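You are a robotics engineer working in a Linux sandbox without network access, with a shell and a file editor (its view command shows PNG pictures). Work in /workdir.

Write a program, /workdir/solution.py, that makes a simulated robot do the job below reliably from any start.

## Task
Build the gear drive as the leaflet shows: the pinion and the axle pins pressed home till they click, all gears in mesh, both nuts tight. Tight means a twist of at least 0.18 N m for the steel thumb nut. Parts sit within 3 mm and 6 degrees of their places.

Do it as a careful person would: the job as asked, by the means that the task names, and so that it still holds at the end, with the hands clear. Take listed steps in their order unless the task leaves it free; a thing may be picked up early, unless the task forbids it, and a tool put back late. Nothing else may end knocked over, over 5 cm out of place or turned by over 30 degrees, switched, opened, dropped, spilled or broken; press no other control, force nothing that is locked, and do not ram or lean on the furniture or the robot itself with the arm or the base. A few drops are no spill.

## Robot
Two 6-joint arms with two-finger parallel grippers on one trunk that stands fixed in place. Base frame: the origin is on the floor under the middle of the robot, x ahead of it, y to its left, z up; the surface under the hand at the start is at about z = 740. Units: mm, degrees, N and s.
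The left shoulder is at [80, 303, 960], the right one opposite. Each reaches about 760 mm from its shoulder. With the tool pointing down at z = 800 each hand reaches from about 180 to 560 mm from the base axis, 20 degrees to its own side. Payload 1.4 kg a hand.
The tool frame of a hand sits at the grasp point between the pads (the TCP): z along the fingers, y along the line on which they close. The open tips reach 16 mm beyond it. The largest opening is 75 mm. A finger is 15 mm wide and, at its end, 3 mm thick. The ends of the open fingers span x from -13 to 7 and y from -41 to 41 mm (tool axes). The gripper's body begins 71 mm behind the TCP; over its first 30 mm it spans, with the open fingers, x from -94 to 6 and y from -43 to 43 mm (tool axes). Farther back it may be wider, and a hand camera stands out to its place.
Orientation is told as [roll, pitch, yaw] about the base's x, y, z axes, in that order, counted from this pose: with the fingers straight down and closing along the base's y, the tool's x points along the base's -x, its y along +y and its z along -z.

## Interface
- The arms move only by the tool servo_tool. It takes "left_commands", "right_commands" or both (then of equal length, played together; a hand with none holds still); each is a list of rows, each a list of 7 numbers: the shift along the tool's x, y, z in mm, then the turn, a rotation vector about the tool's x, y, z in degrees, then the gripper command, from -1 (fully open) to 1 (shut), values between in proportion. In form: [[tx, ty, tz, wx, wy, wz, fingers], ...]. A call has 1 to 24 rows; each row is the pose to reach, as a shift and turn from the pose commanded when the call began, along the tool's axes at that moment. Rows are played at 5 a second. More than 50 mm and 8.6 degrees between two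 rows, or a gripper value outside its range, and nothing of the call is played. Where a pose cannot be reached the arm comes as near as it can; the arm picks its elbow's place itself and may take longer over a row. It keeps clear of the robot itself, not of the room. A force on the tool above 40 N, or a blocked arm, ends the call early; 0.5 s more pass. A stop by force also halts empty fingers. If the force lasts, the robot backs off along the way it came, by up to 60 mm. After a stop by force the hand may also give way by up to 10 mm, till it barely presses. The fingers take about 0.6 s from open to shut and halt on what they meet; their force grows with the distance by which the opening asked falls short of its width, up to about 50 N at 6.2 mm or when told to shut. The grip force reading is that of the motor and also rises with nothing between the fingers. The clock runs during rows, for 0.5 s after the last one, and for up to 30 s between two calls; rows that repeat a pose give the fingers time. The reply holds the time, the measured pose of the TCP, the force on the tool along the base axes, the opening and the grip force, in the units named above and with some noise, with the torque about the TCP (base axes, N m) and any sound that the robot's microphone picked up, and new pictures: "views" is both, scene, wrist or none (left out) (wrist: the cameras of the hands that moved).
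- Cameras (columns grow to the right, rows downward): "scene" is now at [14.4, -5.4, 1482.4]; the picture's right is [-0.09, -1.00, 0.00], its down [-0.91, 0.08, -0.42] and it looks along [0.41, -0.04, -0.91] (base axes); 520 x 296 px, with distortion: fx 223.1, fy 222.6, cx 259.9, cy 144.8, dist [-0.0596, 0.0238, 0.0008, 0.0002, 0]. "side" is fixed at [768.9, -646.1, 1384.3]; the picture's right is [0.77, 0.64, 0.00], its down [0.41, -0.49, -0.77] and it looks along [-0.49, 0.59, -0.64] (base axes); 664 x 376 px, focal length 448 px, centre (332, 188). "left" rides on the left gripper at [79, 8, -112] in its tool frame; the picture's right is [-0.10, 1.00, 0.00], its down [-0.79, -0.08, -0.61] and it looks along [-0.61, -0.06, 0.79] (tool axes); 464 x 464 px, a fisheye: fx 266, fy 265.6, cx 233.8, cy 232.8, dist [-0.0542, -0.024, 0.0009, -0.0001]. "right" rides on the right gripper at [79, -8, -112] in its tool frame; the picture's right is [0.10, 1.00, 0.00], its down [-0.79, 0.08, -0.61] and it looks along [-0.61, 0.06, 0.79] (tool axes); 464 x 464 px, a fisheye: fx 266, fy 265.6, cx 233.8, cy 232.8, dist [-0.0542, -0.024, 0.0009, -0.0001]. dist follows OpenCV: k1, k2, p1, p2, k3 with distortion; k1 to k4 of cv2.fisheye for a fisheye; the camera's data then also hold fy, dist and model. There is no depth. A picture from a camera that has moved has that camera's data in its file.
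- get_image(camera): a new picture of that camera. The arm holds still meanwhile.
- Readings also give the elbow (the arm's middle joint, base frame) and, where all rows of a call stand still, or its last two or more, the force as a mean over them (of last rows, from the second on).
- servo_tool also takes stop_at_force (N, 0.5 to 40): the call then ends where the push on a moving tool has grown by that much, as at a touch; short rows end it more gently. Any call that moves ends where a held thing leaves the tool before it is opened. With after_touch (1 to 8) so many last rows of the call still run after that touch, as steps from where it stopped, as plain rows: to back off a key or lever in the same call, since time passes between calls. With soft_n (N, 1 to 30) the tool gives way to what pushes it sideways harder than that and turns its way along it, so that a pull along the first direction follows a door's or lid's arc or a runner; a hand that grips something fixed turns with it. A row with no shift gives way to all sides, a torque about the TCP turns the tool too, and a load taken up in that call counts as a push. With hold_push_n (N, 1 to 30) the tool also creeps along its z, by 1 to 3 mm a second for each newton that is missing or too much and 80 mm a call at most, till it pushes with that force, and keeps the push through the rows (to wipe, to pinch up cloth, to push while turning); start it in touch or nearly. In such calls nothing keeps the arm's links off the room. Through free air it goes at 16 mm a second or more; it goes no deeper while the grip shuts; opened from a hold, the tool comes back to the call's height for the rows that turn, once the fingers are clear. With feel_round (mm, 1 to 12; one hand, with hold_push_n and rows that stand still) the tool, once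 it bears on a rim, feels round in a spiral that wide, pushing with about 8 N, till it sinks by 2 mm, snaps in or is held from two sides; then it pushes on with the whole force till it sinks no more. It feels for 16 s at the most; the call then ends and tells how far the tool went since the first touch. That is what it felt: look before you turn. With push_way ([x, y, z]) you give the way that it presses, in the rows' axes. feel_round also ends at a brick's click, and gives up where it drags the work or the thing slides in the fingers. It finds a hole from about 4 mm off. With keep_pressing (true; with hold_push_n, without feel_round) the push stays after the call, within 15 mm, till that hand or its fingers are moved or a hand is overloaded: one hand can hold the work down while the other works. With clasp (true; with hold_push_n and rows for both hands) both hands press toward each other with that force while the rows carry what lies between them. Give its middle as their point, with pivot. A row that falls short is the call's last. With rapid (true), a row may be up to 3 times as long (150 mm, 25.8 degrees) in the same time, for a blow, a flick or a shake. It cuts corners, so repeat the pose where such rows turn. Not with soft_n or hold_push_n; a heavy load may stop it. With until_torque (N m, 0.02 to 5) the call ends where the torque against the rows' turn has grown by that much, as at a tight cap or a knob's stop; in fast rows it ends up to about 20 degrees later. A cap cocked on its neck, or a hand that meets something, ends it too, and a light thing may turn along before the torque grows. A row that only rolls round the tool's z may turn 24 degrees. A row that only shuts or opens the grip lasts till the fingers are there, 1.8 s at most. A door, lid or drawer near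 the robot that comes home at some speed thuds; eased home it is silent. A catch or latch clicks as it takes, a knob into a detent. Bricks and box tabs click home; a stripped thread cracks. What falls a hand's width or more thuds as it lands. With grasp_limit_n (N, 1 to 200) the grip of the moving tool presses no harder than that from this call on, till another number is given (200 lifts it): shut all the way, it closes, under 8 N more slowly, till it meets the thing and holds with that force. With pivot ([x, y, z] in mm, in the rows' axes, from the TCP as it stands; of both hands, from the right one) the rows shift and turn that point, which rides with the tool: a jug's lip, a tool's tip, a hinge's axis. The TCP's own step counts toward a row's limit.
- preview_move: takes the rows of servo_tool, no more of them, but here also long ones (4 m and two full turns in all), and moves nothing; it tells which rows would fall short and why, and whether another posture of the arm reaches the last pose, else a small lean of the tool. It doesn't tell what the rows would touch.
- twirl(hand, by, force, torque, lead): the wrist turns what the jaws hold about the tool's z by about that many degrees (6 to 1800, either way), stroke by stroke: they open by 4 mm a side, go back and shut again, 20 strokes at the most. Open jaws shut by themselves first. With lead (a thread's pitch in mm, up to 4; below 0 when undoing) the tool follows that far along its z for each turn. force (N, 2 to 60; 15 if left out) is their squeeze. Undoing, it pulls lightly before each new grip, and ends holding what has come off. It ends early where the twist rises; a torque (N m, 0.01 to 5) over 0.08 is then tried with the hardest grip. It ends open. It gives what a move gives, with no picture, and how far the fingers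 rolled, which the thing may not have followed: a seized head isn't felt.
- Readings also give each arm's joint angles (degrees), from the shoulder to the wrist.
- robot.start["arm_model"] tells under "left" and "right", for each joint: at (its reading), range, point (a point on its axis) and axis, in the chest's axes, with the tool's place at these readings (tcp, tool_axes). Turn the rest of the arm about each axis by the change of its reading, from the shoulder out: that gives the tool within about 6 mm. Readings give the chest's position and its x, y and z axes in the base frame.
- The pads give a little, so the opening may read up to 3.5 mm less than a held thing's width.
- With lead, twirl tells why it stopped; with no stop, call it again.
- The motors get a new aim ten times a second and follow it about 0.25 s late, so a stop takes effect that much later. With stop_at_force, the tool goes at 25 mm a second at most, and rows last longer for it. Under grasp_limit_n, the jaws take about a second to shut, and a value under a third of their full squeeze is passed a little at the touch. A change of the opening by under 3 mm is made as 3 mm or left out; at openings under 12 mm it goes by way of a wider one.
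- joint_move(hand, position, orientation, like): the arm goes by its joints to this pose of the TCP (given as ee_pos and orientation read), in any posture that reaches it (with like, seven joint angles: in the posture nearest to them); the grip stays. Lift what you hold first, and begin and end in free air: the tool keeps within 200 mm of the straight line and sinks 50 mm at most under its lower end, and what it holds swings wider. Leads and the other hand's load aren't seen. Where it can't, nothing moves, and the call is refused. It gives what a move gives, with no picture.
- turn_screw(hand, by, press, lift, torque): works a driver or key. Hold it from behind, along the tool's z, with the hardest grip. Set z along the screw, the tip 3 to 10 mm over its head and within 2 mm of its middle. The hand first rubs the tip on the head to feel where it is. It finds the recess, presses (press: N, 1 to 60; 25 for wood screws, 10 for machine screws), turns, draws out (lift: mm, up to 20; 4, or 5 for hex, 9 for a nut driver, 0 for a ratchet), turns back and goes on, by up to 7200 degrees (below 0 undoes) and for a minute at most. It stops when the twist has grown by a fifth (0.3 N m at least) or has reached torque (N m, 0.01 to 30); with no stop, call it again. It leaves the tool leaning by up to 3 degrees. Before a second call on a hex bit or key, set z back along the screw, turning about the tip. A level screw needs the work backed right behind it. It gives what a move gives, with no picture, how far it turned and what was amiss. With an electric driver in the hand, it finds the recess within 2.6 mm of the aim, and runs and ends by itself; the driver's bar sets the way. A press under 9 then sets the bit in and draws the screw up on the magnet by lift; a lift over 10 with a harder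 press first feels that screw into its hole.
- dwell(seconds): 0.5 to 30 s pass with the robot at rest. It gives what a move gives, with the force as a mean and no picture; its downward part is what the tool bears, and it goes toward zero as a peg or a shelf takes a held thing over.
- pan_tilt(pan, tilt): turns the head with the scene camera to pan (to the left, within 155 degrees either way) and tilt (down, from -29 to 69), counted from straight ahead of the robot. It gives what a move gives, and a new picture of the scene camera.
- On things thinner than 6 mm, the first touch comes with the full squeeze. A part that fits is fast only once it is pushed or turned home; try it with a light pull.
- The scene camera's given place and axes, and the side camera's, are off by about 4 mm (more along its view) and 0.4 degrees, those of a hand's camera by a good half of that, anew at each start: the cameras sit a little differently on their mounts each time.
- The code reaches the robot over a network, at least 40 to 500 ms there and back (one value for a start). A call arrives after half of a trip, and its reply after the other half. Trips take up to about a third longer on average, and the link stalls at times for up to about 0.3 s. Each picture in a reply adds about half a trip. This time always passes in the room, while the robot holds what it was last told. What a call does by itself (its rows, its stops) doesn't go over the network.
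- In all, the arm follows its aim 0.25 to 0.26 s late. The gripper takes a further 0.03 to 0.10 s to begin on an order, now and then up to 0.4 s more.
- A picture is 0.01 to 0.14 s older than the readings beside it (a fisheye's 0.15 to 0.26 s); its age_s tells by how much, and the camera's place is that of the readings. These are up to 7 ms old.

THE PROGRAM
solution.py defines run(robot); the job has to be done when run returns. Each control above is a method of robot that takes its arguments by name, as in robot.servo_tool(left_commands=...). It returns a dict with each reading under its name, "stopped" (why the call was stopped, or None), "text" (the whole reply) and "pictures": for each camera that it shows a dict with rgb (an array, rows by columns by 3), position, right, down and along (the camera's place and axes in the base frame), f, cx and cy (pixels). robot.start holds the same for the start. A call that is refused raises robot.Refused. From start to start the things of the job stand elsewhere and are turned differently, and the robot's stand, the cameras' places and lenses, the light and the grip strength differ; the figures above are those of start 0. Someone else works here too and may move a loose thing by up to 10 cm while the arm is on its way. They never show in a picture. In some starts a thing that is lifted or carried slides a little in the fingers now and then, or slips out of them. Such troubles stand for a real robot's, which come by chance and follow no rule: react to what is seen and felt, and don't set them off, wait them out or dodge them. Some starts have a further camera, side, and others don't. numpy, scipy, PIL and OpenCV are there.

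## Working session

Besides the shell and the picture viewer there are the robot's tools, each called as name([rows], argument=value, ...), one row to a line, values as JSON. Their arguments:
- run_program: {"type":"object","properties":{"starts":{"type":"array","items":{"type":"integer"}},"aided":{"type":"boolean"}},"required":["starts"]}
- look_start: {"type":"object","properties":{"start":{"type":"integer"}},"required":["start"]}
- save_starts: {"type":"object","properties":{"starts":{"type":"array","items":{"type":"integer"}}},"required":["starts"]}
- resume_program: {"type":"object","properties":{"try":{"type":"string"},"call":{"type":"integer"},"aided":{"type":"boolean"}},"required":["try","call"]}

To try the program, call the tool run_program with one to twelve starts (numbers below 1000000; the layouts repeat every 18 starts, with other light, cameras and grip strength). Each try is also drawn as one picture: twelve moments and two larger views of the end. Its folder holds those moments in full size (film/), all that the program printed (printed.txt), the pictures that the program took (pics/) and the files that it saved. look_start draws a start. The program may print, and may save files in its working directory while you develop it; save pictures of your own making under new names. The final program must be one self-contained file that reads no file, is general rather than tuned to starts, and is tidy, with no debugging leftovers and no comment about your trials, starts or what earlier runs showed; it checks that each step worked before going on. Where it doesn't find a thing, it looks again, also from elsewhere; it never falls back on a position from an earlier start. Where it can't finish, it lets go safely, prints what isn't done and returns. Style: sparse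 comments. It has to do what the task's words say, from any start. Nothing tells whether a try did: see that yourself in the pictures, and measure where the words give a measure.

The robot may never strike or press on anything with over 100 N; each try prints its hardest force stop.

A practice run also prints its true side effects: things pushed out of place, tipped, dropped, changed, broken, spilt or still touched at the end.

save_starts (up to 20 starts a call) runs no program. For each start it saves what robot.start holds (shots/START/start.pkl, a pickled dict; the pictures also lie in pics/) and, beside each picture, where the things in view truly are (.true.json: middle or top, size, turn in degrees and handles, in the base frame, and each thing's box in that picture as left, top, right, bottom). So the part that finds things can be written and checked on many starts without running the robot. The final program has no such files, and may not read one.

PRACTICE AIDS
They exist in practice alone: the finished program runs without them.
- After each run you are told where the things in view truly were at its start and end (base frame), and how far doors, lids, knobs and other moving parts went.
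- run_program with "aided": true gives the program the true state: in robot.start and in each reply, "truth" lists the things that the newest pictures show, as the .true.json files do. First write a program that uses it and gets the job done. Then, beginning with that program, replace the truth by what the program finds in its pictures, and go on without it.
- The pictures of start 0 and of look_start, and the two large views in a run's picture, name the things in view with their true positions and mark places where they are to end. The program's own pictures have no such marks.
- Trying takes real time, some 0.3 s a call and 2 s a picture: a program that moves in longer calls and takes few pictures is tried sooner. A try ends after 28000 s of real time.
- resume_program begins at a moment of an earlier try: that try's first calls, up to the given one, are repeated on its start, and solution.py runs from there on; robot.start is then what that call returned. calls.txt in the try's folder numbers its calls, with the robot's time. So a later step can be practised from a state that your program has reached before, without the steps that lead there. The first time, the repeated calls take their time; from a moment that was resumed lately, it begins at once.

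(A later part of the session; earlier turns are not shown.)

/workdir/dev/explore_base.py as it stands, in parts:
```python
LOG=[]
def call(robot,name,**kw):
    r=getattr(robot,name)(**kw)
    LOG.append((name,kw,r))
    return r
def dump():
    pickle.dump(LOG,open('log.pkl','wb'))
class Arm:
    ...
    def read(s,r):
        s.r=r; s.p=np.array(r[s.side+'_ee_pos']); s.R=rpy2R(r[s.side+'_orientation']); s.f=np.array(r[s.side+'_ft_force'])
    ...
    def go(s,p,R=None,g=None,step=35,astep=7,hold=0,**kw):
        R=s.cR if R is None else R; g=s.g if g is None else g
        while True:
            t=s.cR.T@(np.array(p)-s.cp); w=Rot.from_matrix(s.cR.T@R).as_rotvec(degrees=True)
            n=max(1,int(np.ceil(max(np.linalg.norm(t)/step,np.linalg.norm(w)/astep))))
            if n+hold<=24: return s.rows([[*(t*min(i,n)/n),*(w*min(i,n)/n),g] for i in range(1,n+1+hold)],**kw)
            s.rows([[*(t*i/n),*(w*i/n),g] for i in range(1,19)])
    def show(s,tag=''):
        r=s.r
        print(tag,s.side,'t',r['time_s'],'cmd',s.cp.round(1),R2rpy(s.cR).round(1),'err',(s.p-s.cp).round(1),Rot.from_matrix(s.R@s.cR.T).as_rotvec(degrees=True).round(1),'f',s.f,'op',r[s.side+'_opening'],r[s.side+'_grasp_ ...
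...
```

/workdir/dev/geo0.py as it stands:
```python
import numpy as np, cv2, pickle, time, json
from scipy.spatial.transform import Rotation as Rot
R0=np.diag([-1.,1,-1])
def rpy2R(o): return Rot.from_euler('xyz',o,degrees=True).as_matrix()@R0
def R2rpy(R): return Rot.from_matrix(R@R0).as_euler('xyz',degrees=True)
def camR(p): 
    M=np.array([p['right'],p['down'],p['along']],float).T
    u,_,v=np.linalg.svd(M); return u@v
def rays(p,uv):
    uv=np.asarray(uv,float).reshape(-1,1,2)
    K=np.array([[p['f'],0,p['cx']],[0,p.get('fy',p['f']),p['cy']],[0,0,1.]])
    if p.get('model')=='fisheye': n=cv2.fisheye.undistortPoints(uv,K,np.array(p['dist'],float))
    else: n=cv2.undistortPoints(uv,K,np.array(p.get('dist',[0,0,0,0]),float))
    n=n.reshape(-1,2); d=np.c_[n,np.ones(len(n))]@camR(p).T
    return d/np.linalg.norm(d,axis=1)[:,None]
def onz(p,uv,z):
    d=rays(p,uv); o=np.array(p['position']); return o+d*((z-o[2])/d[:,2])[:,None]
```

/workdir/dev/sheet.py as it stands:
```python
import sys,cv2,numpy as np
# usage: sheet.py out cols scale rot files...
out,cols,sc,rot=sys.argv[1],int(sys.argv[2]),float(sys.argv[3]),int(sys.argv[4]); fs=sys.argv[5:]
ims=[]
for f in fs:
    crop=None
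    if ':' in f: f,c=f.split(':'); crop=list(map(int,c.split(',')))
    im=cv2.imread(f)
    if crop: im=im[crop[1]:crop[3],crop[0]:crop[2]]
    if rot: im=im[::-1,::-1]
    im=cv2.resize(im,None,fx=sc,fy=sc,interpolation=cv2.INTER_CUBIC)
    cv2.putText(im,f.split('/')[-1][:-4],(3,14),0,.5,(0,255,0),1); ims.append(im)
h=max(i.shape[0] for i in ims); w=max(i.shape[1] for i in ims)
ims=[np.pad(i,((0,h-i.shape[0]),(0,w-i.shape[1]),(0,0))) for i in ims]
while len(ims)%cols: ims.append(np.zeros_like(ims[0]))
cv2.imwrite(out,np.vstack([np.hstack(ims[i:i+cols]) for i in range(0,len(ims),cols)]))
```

View /workdir/v/a.png

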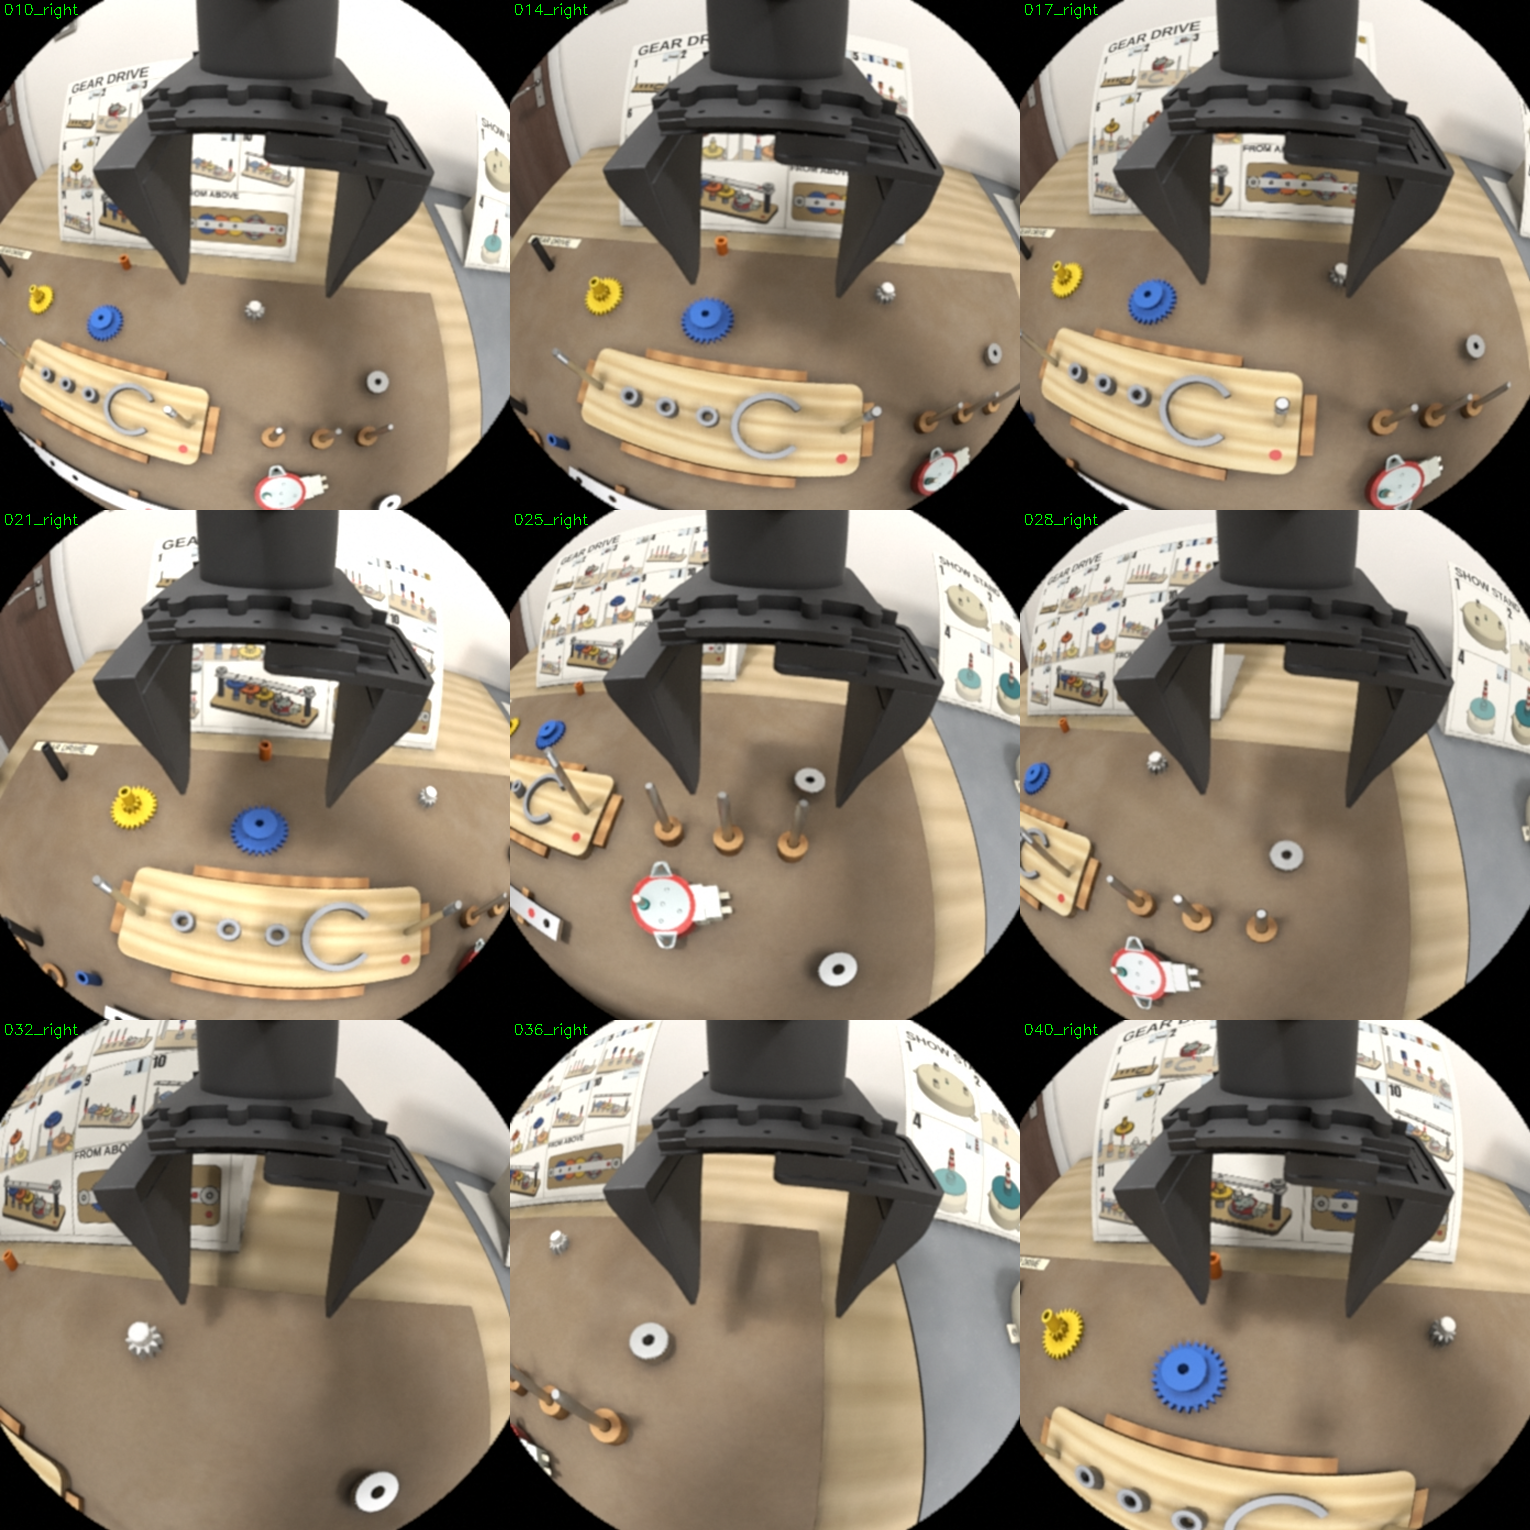

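```bash
cd /workdir; cat > dev/kin0.py <<'E'
from geo0 import *
class Kin:
    def __init__(s,m,chest=(0,0,960.)):
        k=[0,1,3,4,5,6]
        s.at=np.array(m['at'])[k]; s.rng=np.array(m['range'])[k]
        s.pt=np.array(m['point'])[k]+chest; ax=np.array(m['axis'])[k]; s.ax=ax/np.linalg.norm(ax,axis=1)[:,None]
        s.p0=np.array(m['tcp'])+chest; u,_,v=np.linalg.svd(np.array(m['tool_axes']).T); s.R0=u@v
    def fk(s,q,full=False):
        R=np.eye(3); t=np.zeros(3); P=[];A=[]
        for i in range(6):
            P.append(R@s.pt[i]+t); A.append(R@s.ax[i])
            Ri=cv2.Rodrigues(s.ax[i]*np.radians(q[i]-s.at[i]))[0]
            t=R@(s.pt[i]-Ri@s.pt[i])+t; R=R@Ri
        if full: return R@s.p0+t,R@s.R0,np.array(P),np.array(A)
        return R@s.p0+t,R@s.R0
    def ik(s,p,R,q,n=40):
        q=np.array(q,float)
        for _ in range(n):
            pp,RR,P,A=s.fk(q,True)
            e=np.r_[p-pp,200*cv2.Rodrigues(R@RR.T)[0].ravel()]
            if np.linalg.norm(e)<.01: break
            J=np.r_[np.cross(A,pp-P).T,200*A.T]
            d=np.degrees(np.linalg.solve(J.T@J+100*np.eye(6),J.T@e))
            d*=min(1,25/np.abs(d).max())
            q=np.clip(q+d,s.rng[:,0],s.rng[:,1])
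        return q,np.linalg.norm(e)
def q6(r,side): return np.array(r[side+'_joint angles'])[[0,1,3,4,5,6]]
E
cd dev; python3 - <<'E'
from kin0 import *
np.set_printoptions(suppress=True,precision=2,linewidth=160)
L=pickle.load(open('/workdir/runs/003_start0/log.pkl','rb'))
st=L[0][2]; K=Kin(st['arm_model']['right'])
for n,kw,r in L[::3]:
    if 'right_ee_pos' in r:
        p,R=K.fk(q6(r,'right')); print(q6(r,'right'),p-r['right_ee_pos'],Rot.from_matrix(R@rpy2R(r['right_orientation']).T).as_rotvec(degrees=True))
for side in('left','right'):
    K=Kin(st['arm_model'][side]); p,R,P,A=K.fk([0,0,90,0,90,0],True); print(p,'\n',R,'\n',P,'\n',A)
# reach by yaw and tilt
K=Kin(st['arm_model']['right'])
tilts=[-60,-45,-30,-15,0,15,30,40,45,50,60]
print('     ',tilts)
for z in (765,850):
  for yaw in (0,30,60,90,110,130,150):
    out=[]
    for t in tilts:
        R=rpy2R([0,-t,yaw]); q=[0,30,90,60,90,-min(yaw,110)]; ok=[]
        for r in range(150,800,10):
            q2,e=K.ik(np.array([60+r,-300,z]),R,q,25)
            if e<.1: ok.append(r); q=q2
        out.append(f'{ok[0]}-{ok[-1]}' if ok else '   -   ')
    print(z,yaw,out)
E
```

```text
[-25.1   5.7 101.9  72.4  90.7 -24.4] [ 0.25  0.14 -0.1 ] [ 0.06 -0.    0.  ]
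[ 23.6  36.9  55.6  43.9 105.3  16.3] [-0.2   0.42 -0.27] [0.02 0.02 0.02]
[ 20.1  26.7  96.1  15.6 104.6  15.1] [ 0.11  0.01 -0.  ] [-0.02 -0.03  0.01]
[ 3.2 25.7 90.3 64.6 90.6  2.9] [-0.59  0.27  0.12] [-0.03  0.08  0.  ]
[20.8 31.  82.6 65.4 90.3 20.2] [0.08 0.08 0.18] [ 0.06 -0.03  0.  ]
[12.3 29.4 88.8 62.7 90.4 13. ] [0.31 0.23 0.09] [ 0.   -0.11  0.  ]
[28.1 38.2 72.5 68.6 90.1 27.4] [-0.24  0.26 -0.05] [0.03 0.04 0.1 ]
[-14.6  14.9 108.1  56.3  90.5 -14. ] [-0.18  0.04  0.25] [ 0.04 -0.05  0.  ]
[-15.5  29.8  87.6  62.8  90.5 -15.1] [ 0.15 -0.16 -0.18] [-0.03 -0.07  0.  ]
[-4.2 59.7 36.6 83.  90.3 -4.7] [-0.21  0.08 -0.18] [0.04 0.04 0.  ]
[-25.   41.8  68.5  68.9  90.5 -24.4] [-0.2  -0.18 -0.23] [ 0.01 -0.01  0.  ]
[18.8 52.6 49.4 77.2 89.8 18.1] [0.13 0.4  0.35] [ 0.03 -0.09  0.  ]
[ 565.34  300.01 1240.  ] 
 [[-0. -0.  1.]
 [ 0.  1.  0.]
 [-1.  0. -0.]] 
 [[  60.    300.    919.1 ]
 [  80.03  299.92  960.  ]
 [  79.99  299.98 1223.97]
 [ 324.99  299.92 1284.  ]
 [ 399.03  299.93 1323.53]
 [ 434.31  299.98 1284.01]] 
 [[ 0.  0. -1.]
 [ 0.  1.  0.]
 [ 0.  1.  0.]
 [ 0.  1. -0.]
 [ 0.  0.  1.]
 [-1. -0.  0.]]
[ 565.38 -299.97 1239.9 ] 
 [[-0. -0.  1.]
 [ 0.  1.  0.]
 [-1.  0. -0.]] 
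 [[  60.   -300.    919.1 ]
 [  80.   -300.01  960.  ]
 [  80.   -299.95 1223.99]
 [ 325.03 -299.95 1284.01]
 [ 399.03 -299.99 1323.47]
 [ 434.34 -299.94 1284.  ]] 
 [[ 0.  0.  1.]
 [-0.  1.  0.]
 [-0.  1.  0.]
 [-0.  1. -0.]
 [-0. -0. -1.]
 [ 1. -0. -0.]]
      [-60, -45, -30, -15, 0, 15, 30, 40, 45, 50, 60]
765 0 ['150-210', '150-280', '150-350', '150-420', '150-490', '150-550', '180-610', '230-650', '250-670', '270-690', '310-720']
765 30 ['150-220', '150-300', '150-370', '150-440', '150-490', '150-550', '170-600', '200-640', '220-650', '230-670', '250-690']
765 60 ['150-290', '150-370', '150-430', '150-470', '150-510', '150-540', '150-570', '150-590', '150-600', '150-600', '170-620']
765 90 ['150-450', '150-490', '150-510', '150-520', '150-530', '150-530', '150-520', '180-520', '230-510', '290-500', '460-480']
765 110 ['150-570', '150-570', '150-570', '150-560', '150-540', '150-520', '   -   ', '   -   ', '   -   ', '   -   ', '   -   ']
765 130 ['150-370', '150-410', '150-410', '150-340', '150-180', '   -   ', '   -   ', '   -   ', '   -   ', '   -   ', '   -   ']
765 150 ['150-220', '   -   ', '   -   ', '   -   ', '   -   ', '   -   ', '   -   ', '   -   ', '   -   ', '   -   ', '   -   ']
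850 0 ['150-160', '150-230', '150-310', '150-390', '150-470', '150-530', '150-600', '150-640', '150-660', '210-680', '280-720']
850 30 ['150-180', '150-250', '150-330', '150-410', '150-480', '150-530', '150-590', '150-620', '150-640', '150-660', '150-690']
850 60 ['150-250', '150-330', '150-400', '150-450', '150-490', '150-520', '150-550', '150-570', '150-580', '150-590', '170-610']
850 90 ['150-430', '150-480', '150-500', '150-510', '150-510', '150-510', '150-510', '180-500', '230-490', '290-480', '   -   ']
850 110 ['150-570', '150-570', '150-560', '150-550', '150-530', '150-500', '   -   ', '   -   ', '   -   ', '   -   ', '   -   ']
850 130 ['150-370', '150-410', '150-410', '150-340', '150-180', '   -   ', '   -   ', '   -   ', '   -   ', '   -   ', '   -   ']
850 150 ['150-180', '150-160', '150-190', '   -   ', '   -   ', '   -   ', '   -   ', '   -   ', '   -   ', '   -   ', '   -   ']
```

```bash
cd /workdir && cat > dev/e2.py <<'E'
def run(robot):
    LOG.append(('start',{},robot.start))
    A=Arm(robot,'right'); B=Arm(robot,'left')
    for a in (A,B): a.K=Kin(robot.start['arm_model'][a.side])
    def jm(a,p,R):
        r=call(robot,'joint_move',hand=a.side,position=[float(x) for x in p],orientation=[float(x) for x in R2rpy(R)])
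        a.cp,a.cR=np.array(p,float),R; a.read(r); a.show('jm')
    def look(a,obj,tilt,yaw,h,back=25,g=-1):
        R=rpy2R([0,-tilt,yaw]); fw=np.array([np.cos(np.radians(yaw)),np.sin(np.radians(yaw)),0])
        p=np.array([obj[0],obj[1],h])+fw*back
        q,e=a.K.ik(p,R,q6(a.r,a.side)); q2,e2=a.K.ik(np.array([p[0],p[1],900]),R,q)
        if e>.1 or e2>.1: print('unreachable',obj,tilt,yaw); return
        if a.cp[2]<899: a.go([a.cp[0],a.cp[1],900],g=g)
        a.go([p[0],p[1],900],R,g=g); a.go(p,R,hold=3,views='wrist'); a.show(str(obj))
    try:
        jm(A,[300,-400,950],rpy2R([0,0,0])); jm(B,[300,400,950],rpy2R([0,0,0]))
        call(robot,'pan_tilt',pan=0,tilt=65)
        for obj,t,y,h,b in [((340,-110),0,0,870,40),((340,-110),0,40,870,40),((340,-110),0,90,870,40),((340,-110),0,-40,870,40),((340,-110),20,0,870,30),((340,-110),20,60,870,30),((340,-110),40,30,890,30),
                            ((340,-60),0,0,810,60),((340,-160),0,0,810,60),((340,-60),25,0,830,40),((340,-160),25,0,830,40),((340,-225),20,0,865,30),((340,-225),35,20,875,30),
                            ((278,-335),0,0,840,60),((278,-335),0,90,825,70),((278,-335),0,-70,825,70),((278,-335),25,90,845,30),
                            ((494,-274),20,0,790,25),((494,-274),35,0,795,20),((406,-423),20,-60,790,25),((406,-423),35,-50,795,20),((340,-360),30,0,850,10),
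                            ((444,-84),20,0,800,35),((444,-84),20,80,860,35),((220,-180),0,0,800,60),((220,-50),0,0,800,60)]:
            look(A,obj,t,y,h,b)
        A.go([A.cp[0],A.cp[1],920]); A.go([300,-400,950],rpy2R([0,0,0]))
        for obj,t,y,h,b in [((340,-110),15,-50,870,20),((340,-110),30,-50,870,30),((340,-110),30,-20,870,30),((340,-60),15,-90,870,20),((340,-60),10,-10,870,20),((340,-60),40,-50,890,40),
                            ((451,53),15,0,805,35),((451,53),35,0,810,25),((292,261),0,0,795,50),((292,261),35,0,805,25),((480,185),25,0,830,25),((252,40),20,0,800,20),((252,40),0,0,800,50),((200,160),0,0,830,50)]:
            look(B,obj,t,y,h,b)
        for g in (0,.5,1):
            B.go([300,300,900],g=g,hold=5,views='wrist'); B.show()
            A.go(A.cp,g=g,hold=5,views='wrist'); A.show()
    finally: dump()
E
cat dev/geo0.py <(tail -n +2 dev/kin0.py) dev/explore_base.py dev/e2.py > solution.py
```

```text
(no output)
```

run_program(starts=[0])

```text
start 0: the program ran to its end; ended at 225 s after 129 calls; force stops 0; side effects: none; picture: runs/004_start0/film.png
truly, at the start (base frame, mm): red gear motor middle [278.0, -335.0, 767.0], turned -74.0 degrees; yellow spacer middle [171.0, 101.0, 755.0], turned -55.0 degrees; yellow gear middle [451.0, 53.0, 765.0], turned -70.0 degrees; orange spacer middle [543.0, -79.0, 759.0], turned -168.0 degrees; orange gear middle [292.0, 261.0, 761.0], turned -123.0 degrees; blue spacer middle [252.0, 40.0, 763.0], turned 8.0 degrees; blue gear middle [444.0, -84.0, 757.0], turned 132.0 degrees; black sleeve middle [480.0, 185.0, 779.0], turned 30.0 degrees; black sleeve middle [258.0, 123.0, 779.0], turned 178.0 degrees; bridge bar middle [220.0, -110.0, 764.0], turned -90.0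 degrees; white pinion middle [494.0, -274.0, 758.0], turned -71.0 degrees; axle pin middle [340.0, -310.0, 783.0], turned -90.0 degrees; axle pin middle [340.0, -360.0, 783.0], turned -90.0 degrees; axle pin middle [340.0, -410.0, 783.0], turned -90.0 degrees; steel thumb nut middle [406.0, -423.0, 755.0], turned 0.0 degrees; steel thumb nut middle [240.0, -448.0, 755.0], turned 70.0 degrees
truly, at the end (base frame, mm): red gear motor middle [278.0, -335.0, 767.0], turned -74.0 degrees; yellow spacer middle [171.0, 101.0, 755.0], turned -55.0 degrees; yellow gear middle [451.0, 53.0, 765.0], turned -70.0 degrees; orange spacer middle [543.0, -79.0, 759.0], turned -168.0 degrees; orange gear middle [292.0, 261.0, 761.0], turned -123.0 degrees; blue spacer middle [252.0, 40.0, 763.0], turned 8.0 degrees; blue gear middle [444.0, -84.0, 757.0], turned 132.0 degrees; black sleeve middle [480.0, 185.0, 779.0], turned 30.0 degrees; black sleeve middle [258.0, 123.0, 779.0], turned 178.0 degrees; bridge bar middle [220.0, -110.0, 764.0], turned -90.0 degrees; white pinion middle [494.0, -274.0, 758.0], turned -71.0 degrees; axle pin middle [340.0, -310.0, 783.0], turned -90.0 degrees; axle pin middle [340.0, -360.0, 783.0], turned -90.0 degrees; axle pin middle [340.0, -410.0, 783.0], turned -90.0 degrees; steel thumb nut middle [406.0, -423.0, 755.0], turned 0.0 degrees; steel thumb nut middle [240.0, -448.0, 755.0], turned 70.0 degrees
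5] op 75.0 0.1 None
(340, -110) left t 153.1 cmd [ 359.3 -133.   870. ] [  0. -30. -50.] err [ 0.   1.3 -4.2] [0.4 0.9 0.4] f [ 0.8 -1.7 -0.2] op 75.0 0.0 None
(340, -110) left t 157.3 cmd [ 368.2 -120.3  870. ] [ -0. -30. -20.] err [ 1.4 -1.1  9.3] [-0.9 -0.3 -0.3] f [-0.4  0.6  1.5] op 75.0 0.2 None
(340, -60) left t 162.6 cmd [340. -80. 870.] [  0. -15. -90.] err [-0.7 -2.3 12.2] [-0.4 -0.9  0.4] f [ 0.5 -0.6  1. ] op 75.0 0.0 None
(340, -60) left t 168.0 cmd [359.7 -63.5 870. ] [ -0. -10. -10.] err [-2.5 -1.9 11.9] [-1.1 -0.3 -0.8] f [-1.1  0.4  0.6] op 75.0 0.1 None
(340, -60) left t 172.9 cmd [365.7 -90.6 890. ] [  0. -40. -50.] err [ 3.4  2.7 -4.1] [0.9 0.6 0.8] f [ 1.7 -1.6 -0.4] op 75.0 0.0 None
(451, 53) left t 178.0 cmd [486.  53. 805.] [ -0. -15.  -0.] err [ 2.1 -2.8 11.7] [-0.6 -0.6 -0.5] f [-1.1  1.1  0.6] op 75.0 0.1 None
(451, 53) left t 182.4 cmd [476.  53. 810.] [ -0. -35.   0.] err [ 3.4 -1.1  6.4] [-0.8 -0.  -0.1] f [ 0.4 -0.7  0.6] op 75.0 0.0 None
(292, 261) left t 187.9 cmd [342. 261. 795.] [0. 0. 0.] err [ 4.9 -0.8  3.4] [ 0.3 -0.7  0.4] f [0.  0.  1.4] op 75.0 0.1 None
(292, 261) left t 192.2 cmd [317. 261. 805.] [ -0. -35.   0.] err [-4.4  1.2 13.2] [ 0.   1.4 -0.3] f [ 0.5 -0.7 -0.1] op 75.0 0.0 None
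(480, 185) left t 197.0 cmd [505. 185. 830.] [ -0. -25.  -0.] err [-0.6  1.6 18.4] [-0.1 -0.4 -0.2] f [-0.1  0.6  0.3] op 75.0 0.0 None
(252, 40) left t 202.4 cmd [272.  40. 800.] [ -0. -20.  -0.] err [ 0.6 -3.5 17.3] [-0.6  0.  -0.5] f [0.2 0.  0.3] op 75.0 0.0 None
(252, 40) left t 207.0 cmd [302.  40. 800.] [-0.  0.  0.] err [-1.8 -1.9 22.2] [-0.3  0.3 -0.1] f [-0.6  0.2  2.9] op 75.0 0.0 None
(200, 160) left t 211.4 cmd [250. 160. 830.] [0. 0. 0.] err [-0.5 -3.1 19. ] [-0.5 -0.3  0.2] f [ 0.2 -0.7  0.1] op 75.0 0.1 None
 left t 214.2 cmd [300. 300. 900.] [0. 0. 0.] err [-5.1 -0.6  8.5] [0.4 0.6 0.5] f [-0.1  0.7 -0.6] op 38.0 0.2 None
 right t 216.3 cmd [ 300. -400.  950.] [0. 0. 0.] err [ 0.4 -0.6 -0.2] [-0.4 -0.5 -0.3] f [-0.2  1.  -0.6] op 38.0 0.0 None
 left t 218.4 cmd [300. 300. 900.] [0. 0. 0.] err [-5.1 -0.3  8.8] [0.3 0.6 0.4] f [-0.9 -0.1 -0.3] op 19.0 0.1 None
 right t 220.6 cmd [ 300. -400.  950.] [0. 0. 0.] err [ 0.4 -0.6 -0.2] [-0.4 -0.4 -0.3] f [-0.6  0.1 -0.8] op 19.0 0.0 None
 left t 222.7 cmd [300. 300. 900.] [0. 0. 0.] err [-4.7 -0.5  9.1] [0.3 0.6 0.3] f [-0.3 -0.2 -1.4] op 0.0 38.9 None
 right t 224.9 cmd [ 300. -400.  950.] [0. 0. 0.] err [ 0.4 -0.6 -0.2] [-0.4 -0.4 -0.3] f [ 0.   0.6 -0.4] op 0.0 38.6 None
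```

```bash
cd /workdir; cut -c1-150 runs/004_start0/printed.txt | head -32; ls runs/004_start0/pics/*.png | xargs -n1 basename | tr '\n' ' '
```

```text
jm right t 0.9 cmd [ 300. -400.  950.] [0. 0. 0.] err [-2.2 -2.5  5.7] [-0.6 -0.   1.1] f [-0.6 -0.1 -0.7] op 75.0 0.1 None
jm left t 1.9 cmd [300. 400. 950.] [0. 0. 0.] err [-0.8 -0.7 -1.4] [-0.1  1.5  1.8] f [1.5 1.  0.2] op 75.0 0.0 None
(340, -110) right t 7.1 cmd [ 380. -110.  870.] [0. 0. 0.] err [-1.8  0.   7. ] [ 0.5 -0.4  0.6] f [0.1 0.4 0.6] op 75.0 0.1 None
(340, -110) right t 11.3 cmd [370.6 -84.3 870. ] [ 0.  0. 40.] err [-1.4  1.1  7.3] [ 0.6 -0.3 -0.8] f [-0.2  0.   1.3] op 75.0 0.0 None
(340, -110) right t 16.0 cmd [340. -70. 870.] [ 0.  0. 90.] err [-0.7  0.   3.7] [ 0.4  0.2 -0.8] f [ 0.5 -0.6  0.9] op 75.0 0.0 None
(340, -110) right t 22.9 cmd [ 370.6 -135.7  870. ] [  0.   0. -40.] err [1.4 1.9 5.9] [ 0.5 -0.5  0.8] f [0.2 0.8 0. ] op 75.0 0.0 None
(340, -110) right t 27.3 cmd [ 370. -110.  870.] [ -0. -20.  -0.] err [-0.2  2.   7. ] [ 1.3 -0.  -0.8] f [-0.5 -0.4  0.5] op 75.0 0.2 None
(340, -110) right t 32.2 cmd [355. -84. 870.] [  0. -20.  60.] err [ 3.1 -1.8  6.2] [-0.2 -0.6 -1.1] f [-0.2  0.4  0.8] op 75.0 0.0 None
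(340, -110) right t 36.5 cmd [366. -95. 890.] [  0. -40.  30.] err [0.5 1.2 2.4] [0.1 0.2 0.9] f [0.7 0.  0.1] op 75.0 0.2 None
(340, -60) right t 41.6 cmd [400. -60. 810.] [-0.  0.  0.] err [ 2.2  0.8 11. ] [-0.1 -1.   0.9] f [-0.8  0.4  0.1] op 75.0 0.1 None
(340, -160) right t 46.1 cmd [ 400. -160.  810.] [0. 0. 0.] err [1.1 0.2 4.8] [-0.4 -0.5 -0.5] f [-0.6  0.8  0.3] op 75.0 0.1 None
(340, -60) right t 50.6 cmd [380. -60. 830.] [  0. -25.  -0.] err [-2.1  1.9  4.8] [0.5 0.4 0.9] f [0.4 0.3 0.8] op 75.0 0.0 None
(340, -160) right t 54.6 cmd [ 380. -160.  830.] [  0. -25.  -0.] err [2.2 0.7 4.1] [-0.1 -0.2 -0.6] f [ 0.  -1.1  0.8] op 75.0 0.0 None
(340, -225) right t 58.3 cmd [ 370. -225.  865.] [  0. -20.  -0.] err [ 1.4 -0.3  4.8] [-0.5 -0.5 -0.6] f [-0.1  0.4  0.9] op 75.0 0.0 None
(340, -225) right t 62.2 cmd [ 368.2 -214.7  875. ] [  0. -35.  20.] err [ 0.6 -1.1  4.5] [-0.1 -0.4 -0.6] f [-0.8  0.3  0.1] op 75.0 0.0 None
(278, -335) right t 66.6 cmd [ 338. -335.  840.] [0. 0. 0.] err [1.9 0.9 5.2] [ 0.7 -0.4 -0.1] f [0.4 0.2 0.7] op 75.0 0.1 None
(278, -335) right t 72.9 cmd [ 278. -265.  825.] [ 0.  0. 90.] err [1.5 2.1 4.6] [ 0.7 -0.1 -1. ] f [ 0.3 -0.7  1.4] op 75.0 0.1 None
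(278, -335) right t 81.4 cmd [ 301.9 -400.8  825. ] [  0.   0. -70.] err [ 1.8 -0.5  5.1] [-0.2 -0.3  0.8] f [ 0.1 -0.5  0.7] op 75.0 0.0 None
(278, -335) right t 89.6 cmd [ 278. -305.  845.] [  0. -25.  90.] err [ 0.8 -2.9  3.6] [-0.9  0.  -0.6] f [ 0.5 -0.8  0.8] op 75.0 0.0 None
(494, -274) right t 96.2 cmd [ 519. -274.  790.] [  0. -20.   0.] err [1.8 0.5 8.9] [ 0.5 -0.6  0.3] f [ 0.  -0.1 -0.2] op 75.0 0.0 None
(494, -274) right t 101.1 cmd [ 514. -274.  795.] [  0. -35.   0.] err [ 1.7 -0.5  8.8] [ 0.7 -0.1  0.3] f [-0.1 -0.5  1.1] op 75.0 0.1 None
(406, -423) right t 107.1 cmd [ 418.5 -444.7  790. ] [  0. -20. -60.] err [1.  0.1 5.5] [ 0.3 -0.3  0.8] f [-0.4  0.3  0.9] op 75.0 0.0 None
(406, -423) right t 112.0 cmd [ 418.9 -438.3  795. ] [ -0. -35. -50.] err [-0.5  0.5  7.9] [ 0.7 -0.7 -0.2] f [-0.5  0.4  1.1] op 75.0 0.0 None
(340, -360) right t 117.5 cmd [ 350. -360.  850.] [ -0. -30.   0.] err [-0.6 -3.2  3.2] [-0.2  0.  -1.1] f [-0.9 -0.8  1.2] op 75.0 0.1 None
(444, -84) right t 122.9 cmd [479. -84. 800.] [ -0. -20.   0.] err [-0.2  3.4  6. ] [ 0.8 -0.1  0.7] f [ 0.5 -0.2  0.5] op 75.0 0.0 None
(444, -84) right t 129.0 cmd [450.1 -49.5 860. ] [  0. -20.  80.] err [ 2.9 -2.7  9.4] [ 0.  -1.  -0.6] f [-0.1 -0.5  0.1] op 75.0 0.0 None
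(220, -180) right t 135.1 cmd [ 280. -180.  800.] [0. 0. 0.] err [-0.2  1.9  2.5] [0.7 0.  0.5] f [0.2 0.1 0. ] op 75.0 0.0 None
(220, -50) right t 139.7 cmd [280. -50. 800.] [0. 0. 0.] err [-0.9  3.6  5.2] [0.9 0.  0.8] f [-0.4  0.1  0.6] op 75.0 0.1 None
(340, -110) left t 149.5 cmd [ 352.9 -125.3  870. ] [  0. -15. -50.] err [ -2.5   1.  -11.7] [0.8 1.1 0.3] f [ 1.8 -1.4  0.5] op 75.0 0.1 None
(340, -110) left t 153.1 cmd [ 359.3 -133.   870. ] [  0. -30. -50.] err [ 0.   1.3 -4.2] [0.4 0.9 0.4] f [ 0.8 -1.7 -0.2] op 75.0 0.0 None
(340, -110) left t 157.3 cmd [ 368.2 -120.3  870. ] [ -0. -30. -20.] err [ 1.4 -1.1  9.3] [-0.9 -0.3 -0.3] f [-0.4  0.6  1.5] op 75.0 0.2 None
(340, -60) left t 162.6 cmd [340. -80. 870.] [  0. -15. -90.] err [-0.7 -2.3 12.2] [-0.4 -0.9  0.4] f [ 0.5 -0.6  1. ] op 75.0 0.0 None
000_left.png 000_right.png 000_scene.png 000_side.png 003_scene.png 005_right.png 009_right.png 012_right.png 017_right.png 020_right.png 024_right.png 028_right.png 032_right.png 035_right.png 039_right.png 043_right.png 047_right.png 050_right.png 054_right.png 058_right.png 063_right.png 067_right.png 071_right.png 074_right.png 078_right.png 082_right.png 086_right.png 090_right.png 093_right.png 097_right.png 101_right.png 106_left.png 109_left.png 113_left.png 116_left.png 120_left.png 124_left.png 127_left.png 131_left.png 134_left.png 138_left.png 141_left.png 144_left.png 148_left.png 151_left.png 152_left.png 154_right.png 155_left.png 156_right.png 157_left.png 158_right.png 
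```

```bash
cd /workdir; P=runs/004_start0/pics; python3 dev/sheet.py v/a.png 3 2 1 $P/0{32,35,47}_right.png:110,0,360,250 $P/0{54,58,63}_right.png:110,0,360,250 $P/0{67,71,74}_right.png:110,0,360,250;  python3 dev/sheet.py v/b.png 3 2 1 $P/0{78,82,86}_right.png:110,0,360,250 $P/0{90,97,50}_right.png:110,0,360,250 $P/1{31,38,41}_left.png:110,0,360,250
```

```text
(no output)
```

View /workdir/v/a.png

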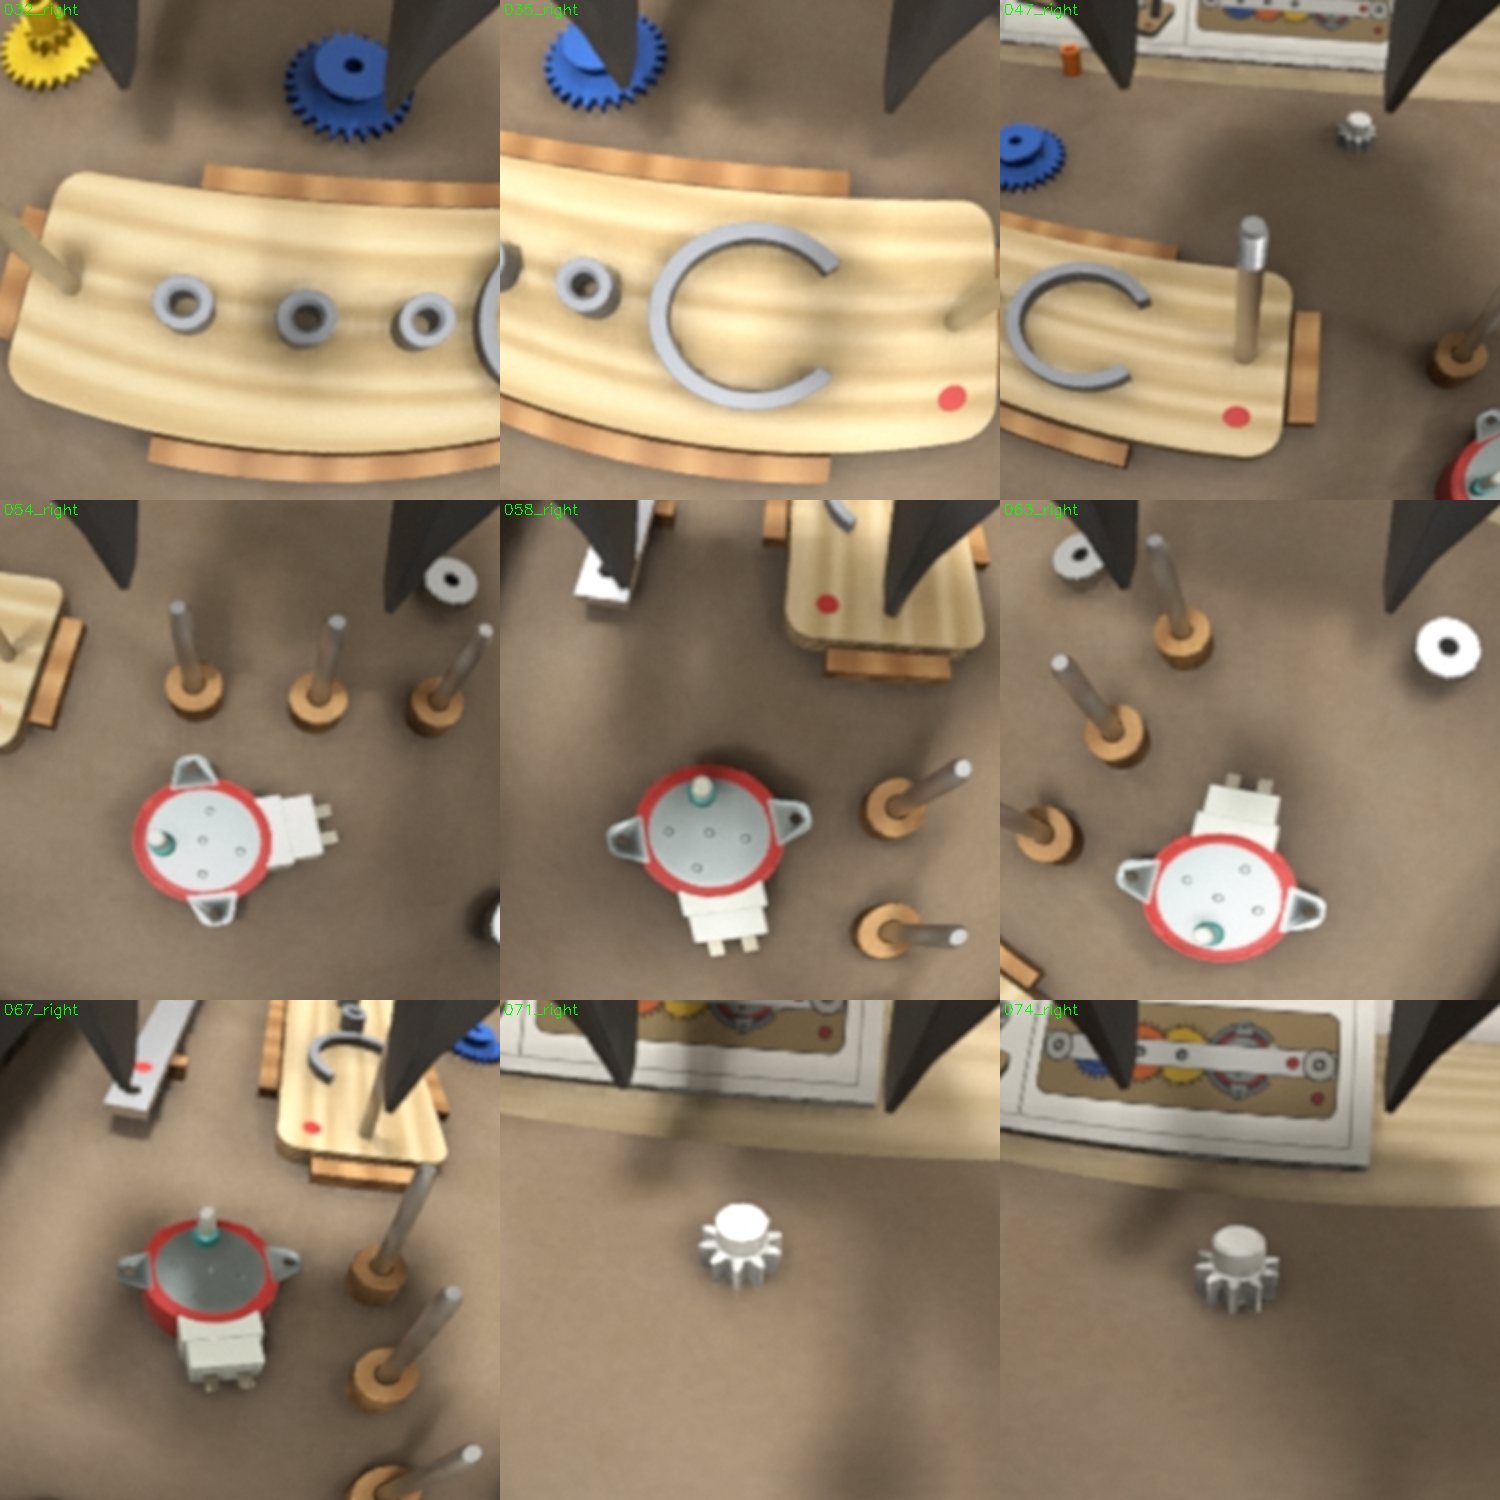

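View /workdir/v/b.png

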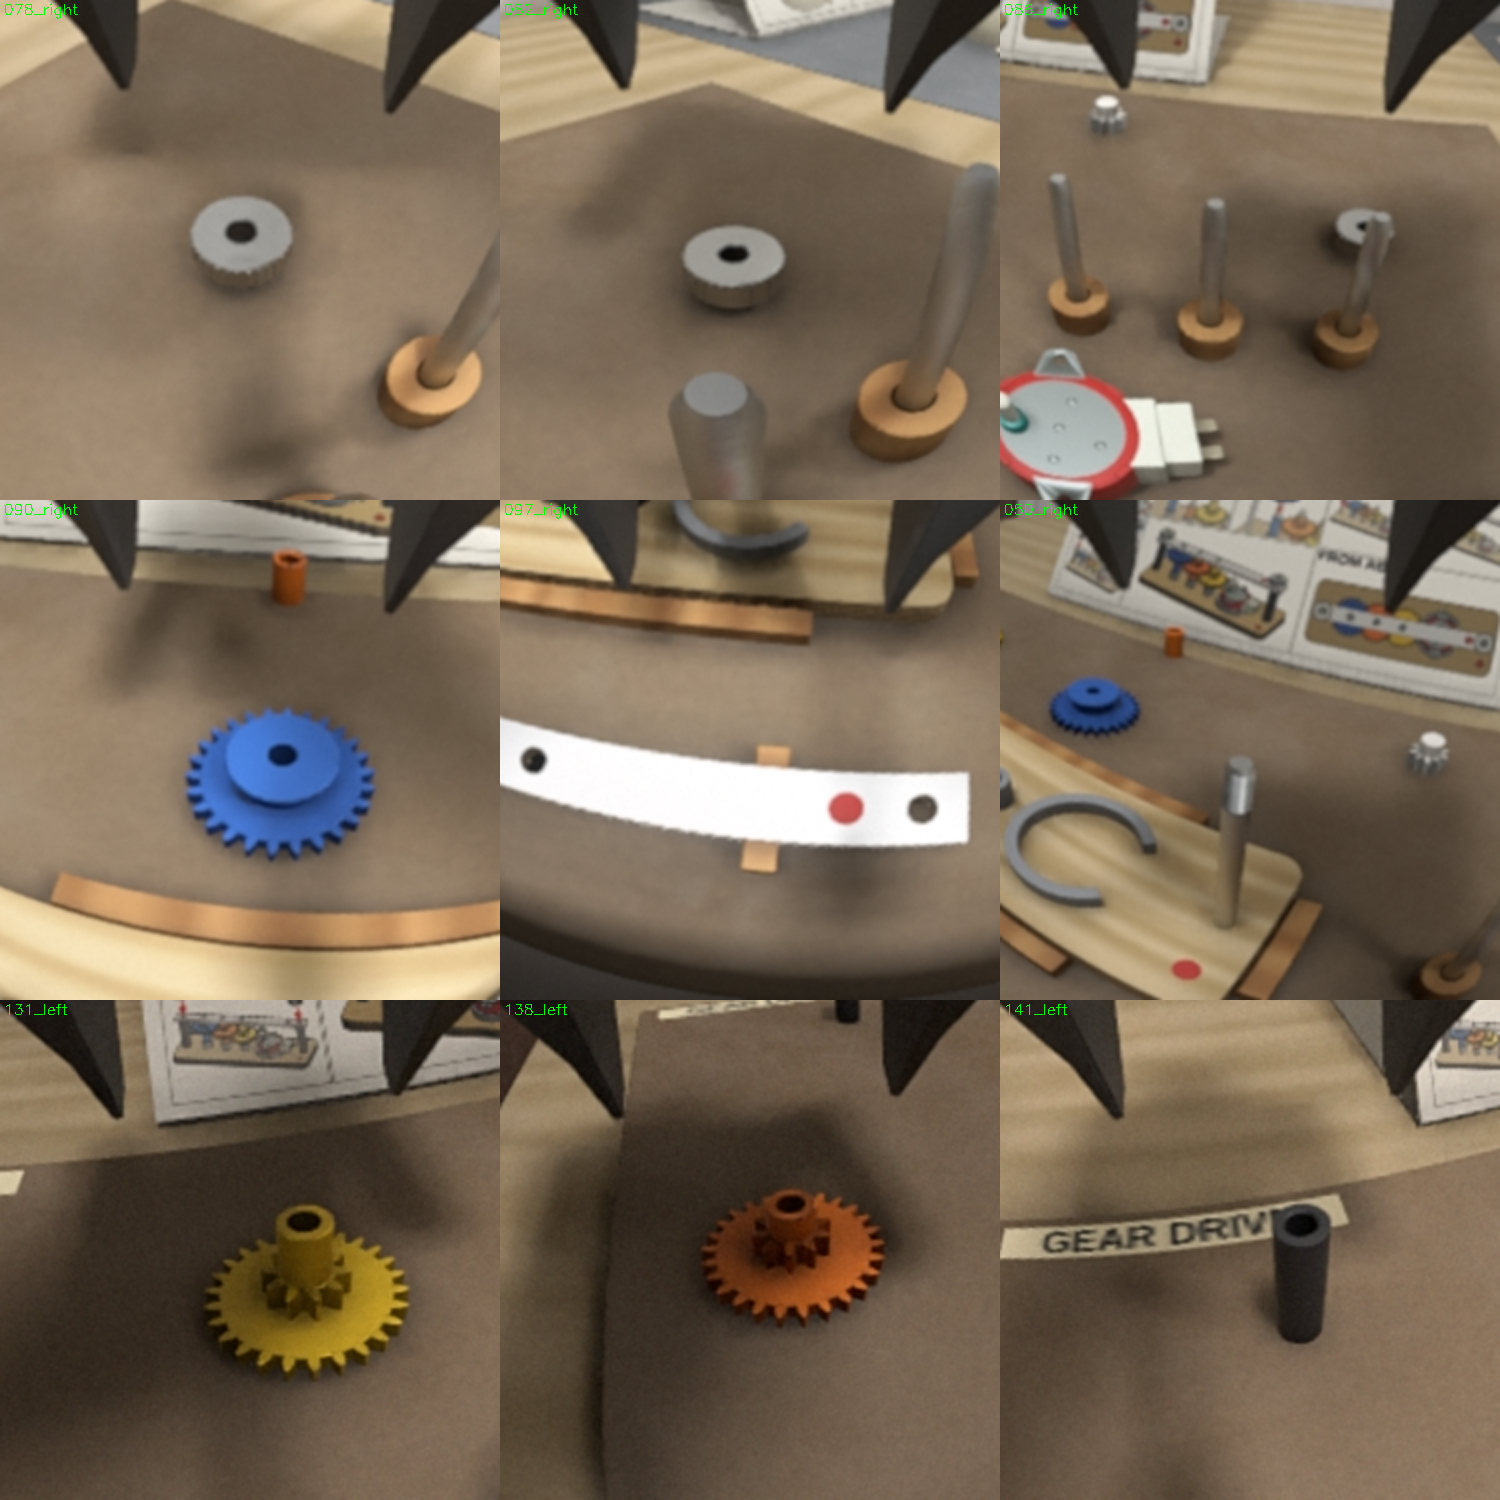

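```bash
cd /workdir/dev; cat > ld.py <<'E'
from kin0 import *
np.set_printoptions(suppress=True,precision=2,linewidth=170)
def proj(p,X,R=None,o=None):
    R=camR(p) if R is None else R; o=p['position'] if o is None else o
    c=(np.asarray(X,float).reshape(-1,3)-o)@R
    if p.get('model')=='fisheye':
        r=np.hypot(c[:,0],c[:,1])+1e-9; t=np.arctan2(r,c[:,2]); k=p['dist']; t2=t*t
        s=t*(1+t2*(k[0]+t2*(k[1]+t2*(k[2]+t2*k[3]))))/r
        return np.c_[p['f']*s*c[:,0]+p['cx'],p['fy']*s*c[:,1]+p['cy']]
    K=np.array([[p['f'],0,p['cx']],[0,p.get('fy',p['f']),p['cy']],[0,0,1.]])
    return cv2.projectPoints(c,np.zeros(3),np.zeros(3),K,np.array(p.get('dist',[0,0,0,0]),float))[0].reshape(-1,2)
def circ(c,r,n=40):
    a=np.arange(n)*2*np.pi/n; return np.array(c)+r*np.c_[np.cos(a),np.sin(a),0*a]
def draw(p,uv,sc=2,col=(0,255,0),im=None):
    if im is None: im=cv2.resize(p['rgb'][:,:,::-1],None,fx=sc,fy=sc,interpolation=cv2.INTER_CUBIC)
    for u,v in uv:
        if abs(u)<2000 and abs(v)<2000: cv2.circle(im,(int(round(((u+.5)*sc-.5)*8)),int(round(((v+.5)*sc-.5)*8))),6,col,-1,cv2.LINE_AA,3)
    return im
def tile(ims,cols,out):
    h=max(i.shape[0] for i in ims); w=max(i.shape[1] for i in ims)
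    ims=[np.pad(i,((0,h-i.shape[0]),(0,w-i.shape[1]),(0,0))) for i in ims]
    while len(ims)%cols: ims.append(np.zeros_like(ims[0]))
    cv2.imwrite(out,np.vstack([np.hstack(ims[i:i+cols]) for i in range(0,len(ims),cols)]))
def wrist(run):
    L=pickle.load(open(f'/workdir/runs/{run}/log.pkl','rb')); out=[]
    for n,kw,r in L[1:]:
        for s in('left','right'):
            if s in r.get('pictures',{}) and s+'_ee_pos' in r: out.append((s,r,r['pictures'][s]))
    return L,out
E
python3 - <<'E'
from ld import *
L,W=wrist('004_start0')
sc=[r for n,k,r in L if n=='pan_tilt'][0]['pictures']['scene']
s0=L[0][2]['pictures']
def tri(a,ua,b,ub):
    A=0;B=0
    for p,u in((a,ua),(b,ub)):
        d=rays(p,[u])[0]; M=np.eye(3)-np.outer(d,d); A=A+M;B=B+M@p['position']
    return np.linalg.solve(A,B)
f=lambda u,v:[140+(u+.5)/5-.5,(v+.5)/5-.5]; g=lambda u,v:[130+(u+.5)/3.5-.5,100+(v+.5)/3.5-.5]
for n,a,b in [('s1',(601,725),(804,301)),('s2',(652,720),(767,332)),('s3',(704,716),(729,364)),('dot',(869,746),(560,464)),('studR',(888,660),(591,379)),('studL',(538,684),(848,184)),('bar1',(556,895),(696,208)),('bar2',(616,891),(657,236)),('bar3',(672,887),(619,262)),('bar4',(727,883),(580,290)),('bar5',(896,867),(445,385)),('bardot',(863,870),(474,366))]:
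    print(n,tri(s0['scene'],f(*a),s0['side'],g(*b)))
X=np.vstack([circ([340,-110+y,769],8,16) for y in(80,44,8)]+[circ([340,-155,765],30)]+[circ([340,y,842],4,10) for y in(8,-228)]+[np.array([[340+a*45,-110+t,759] for a in(-1,1) for t in range(-130,131,10)])]+[np.array([[340+t,-110+a*130,759] for a in(-1,1) for t in range(-45,46,10)])])
tile([draw(W[i][2],proj(W[i][2],X),1)[::-1,::-1] for i in(0,2,3,5,8,26,27,28,29)],3,'../v/a.png')
E
```

```text
s1 [338.61 -34.61 770.83]
s2 [339.06 -71.17 770.23]
s3 [ 339.25 -107.98  769.71]
dot [ 311.05 -223.38  757.88]
studR [ 338.56 -223.07  837.67]
studL [339.76   5.28 838.14]
bar1 [219.79   5.08 764.4 ]
bar2 [219.37 -34.61 763.63]
bar3 [218.91 -71.69 763.92]
bar4 [ 218.66 -108.36  763.43]
bar5 [ 218.99 -223.39  763.79]
bardot [ 219.29 -200.73  763.25]
```

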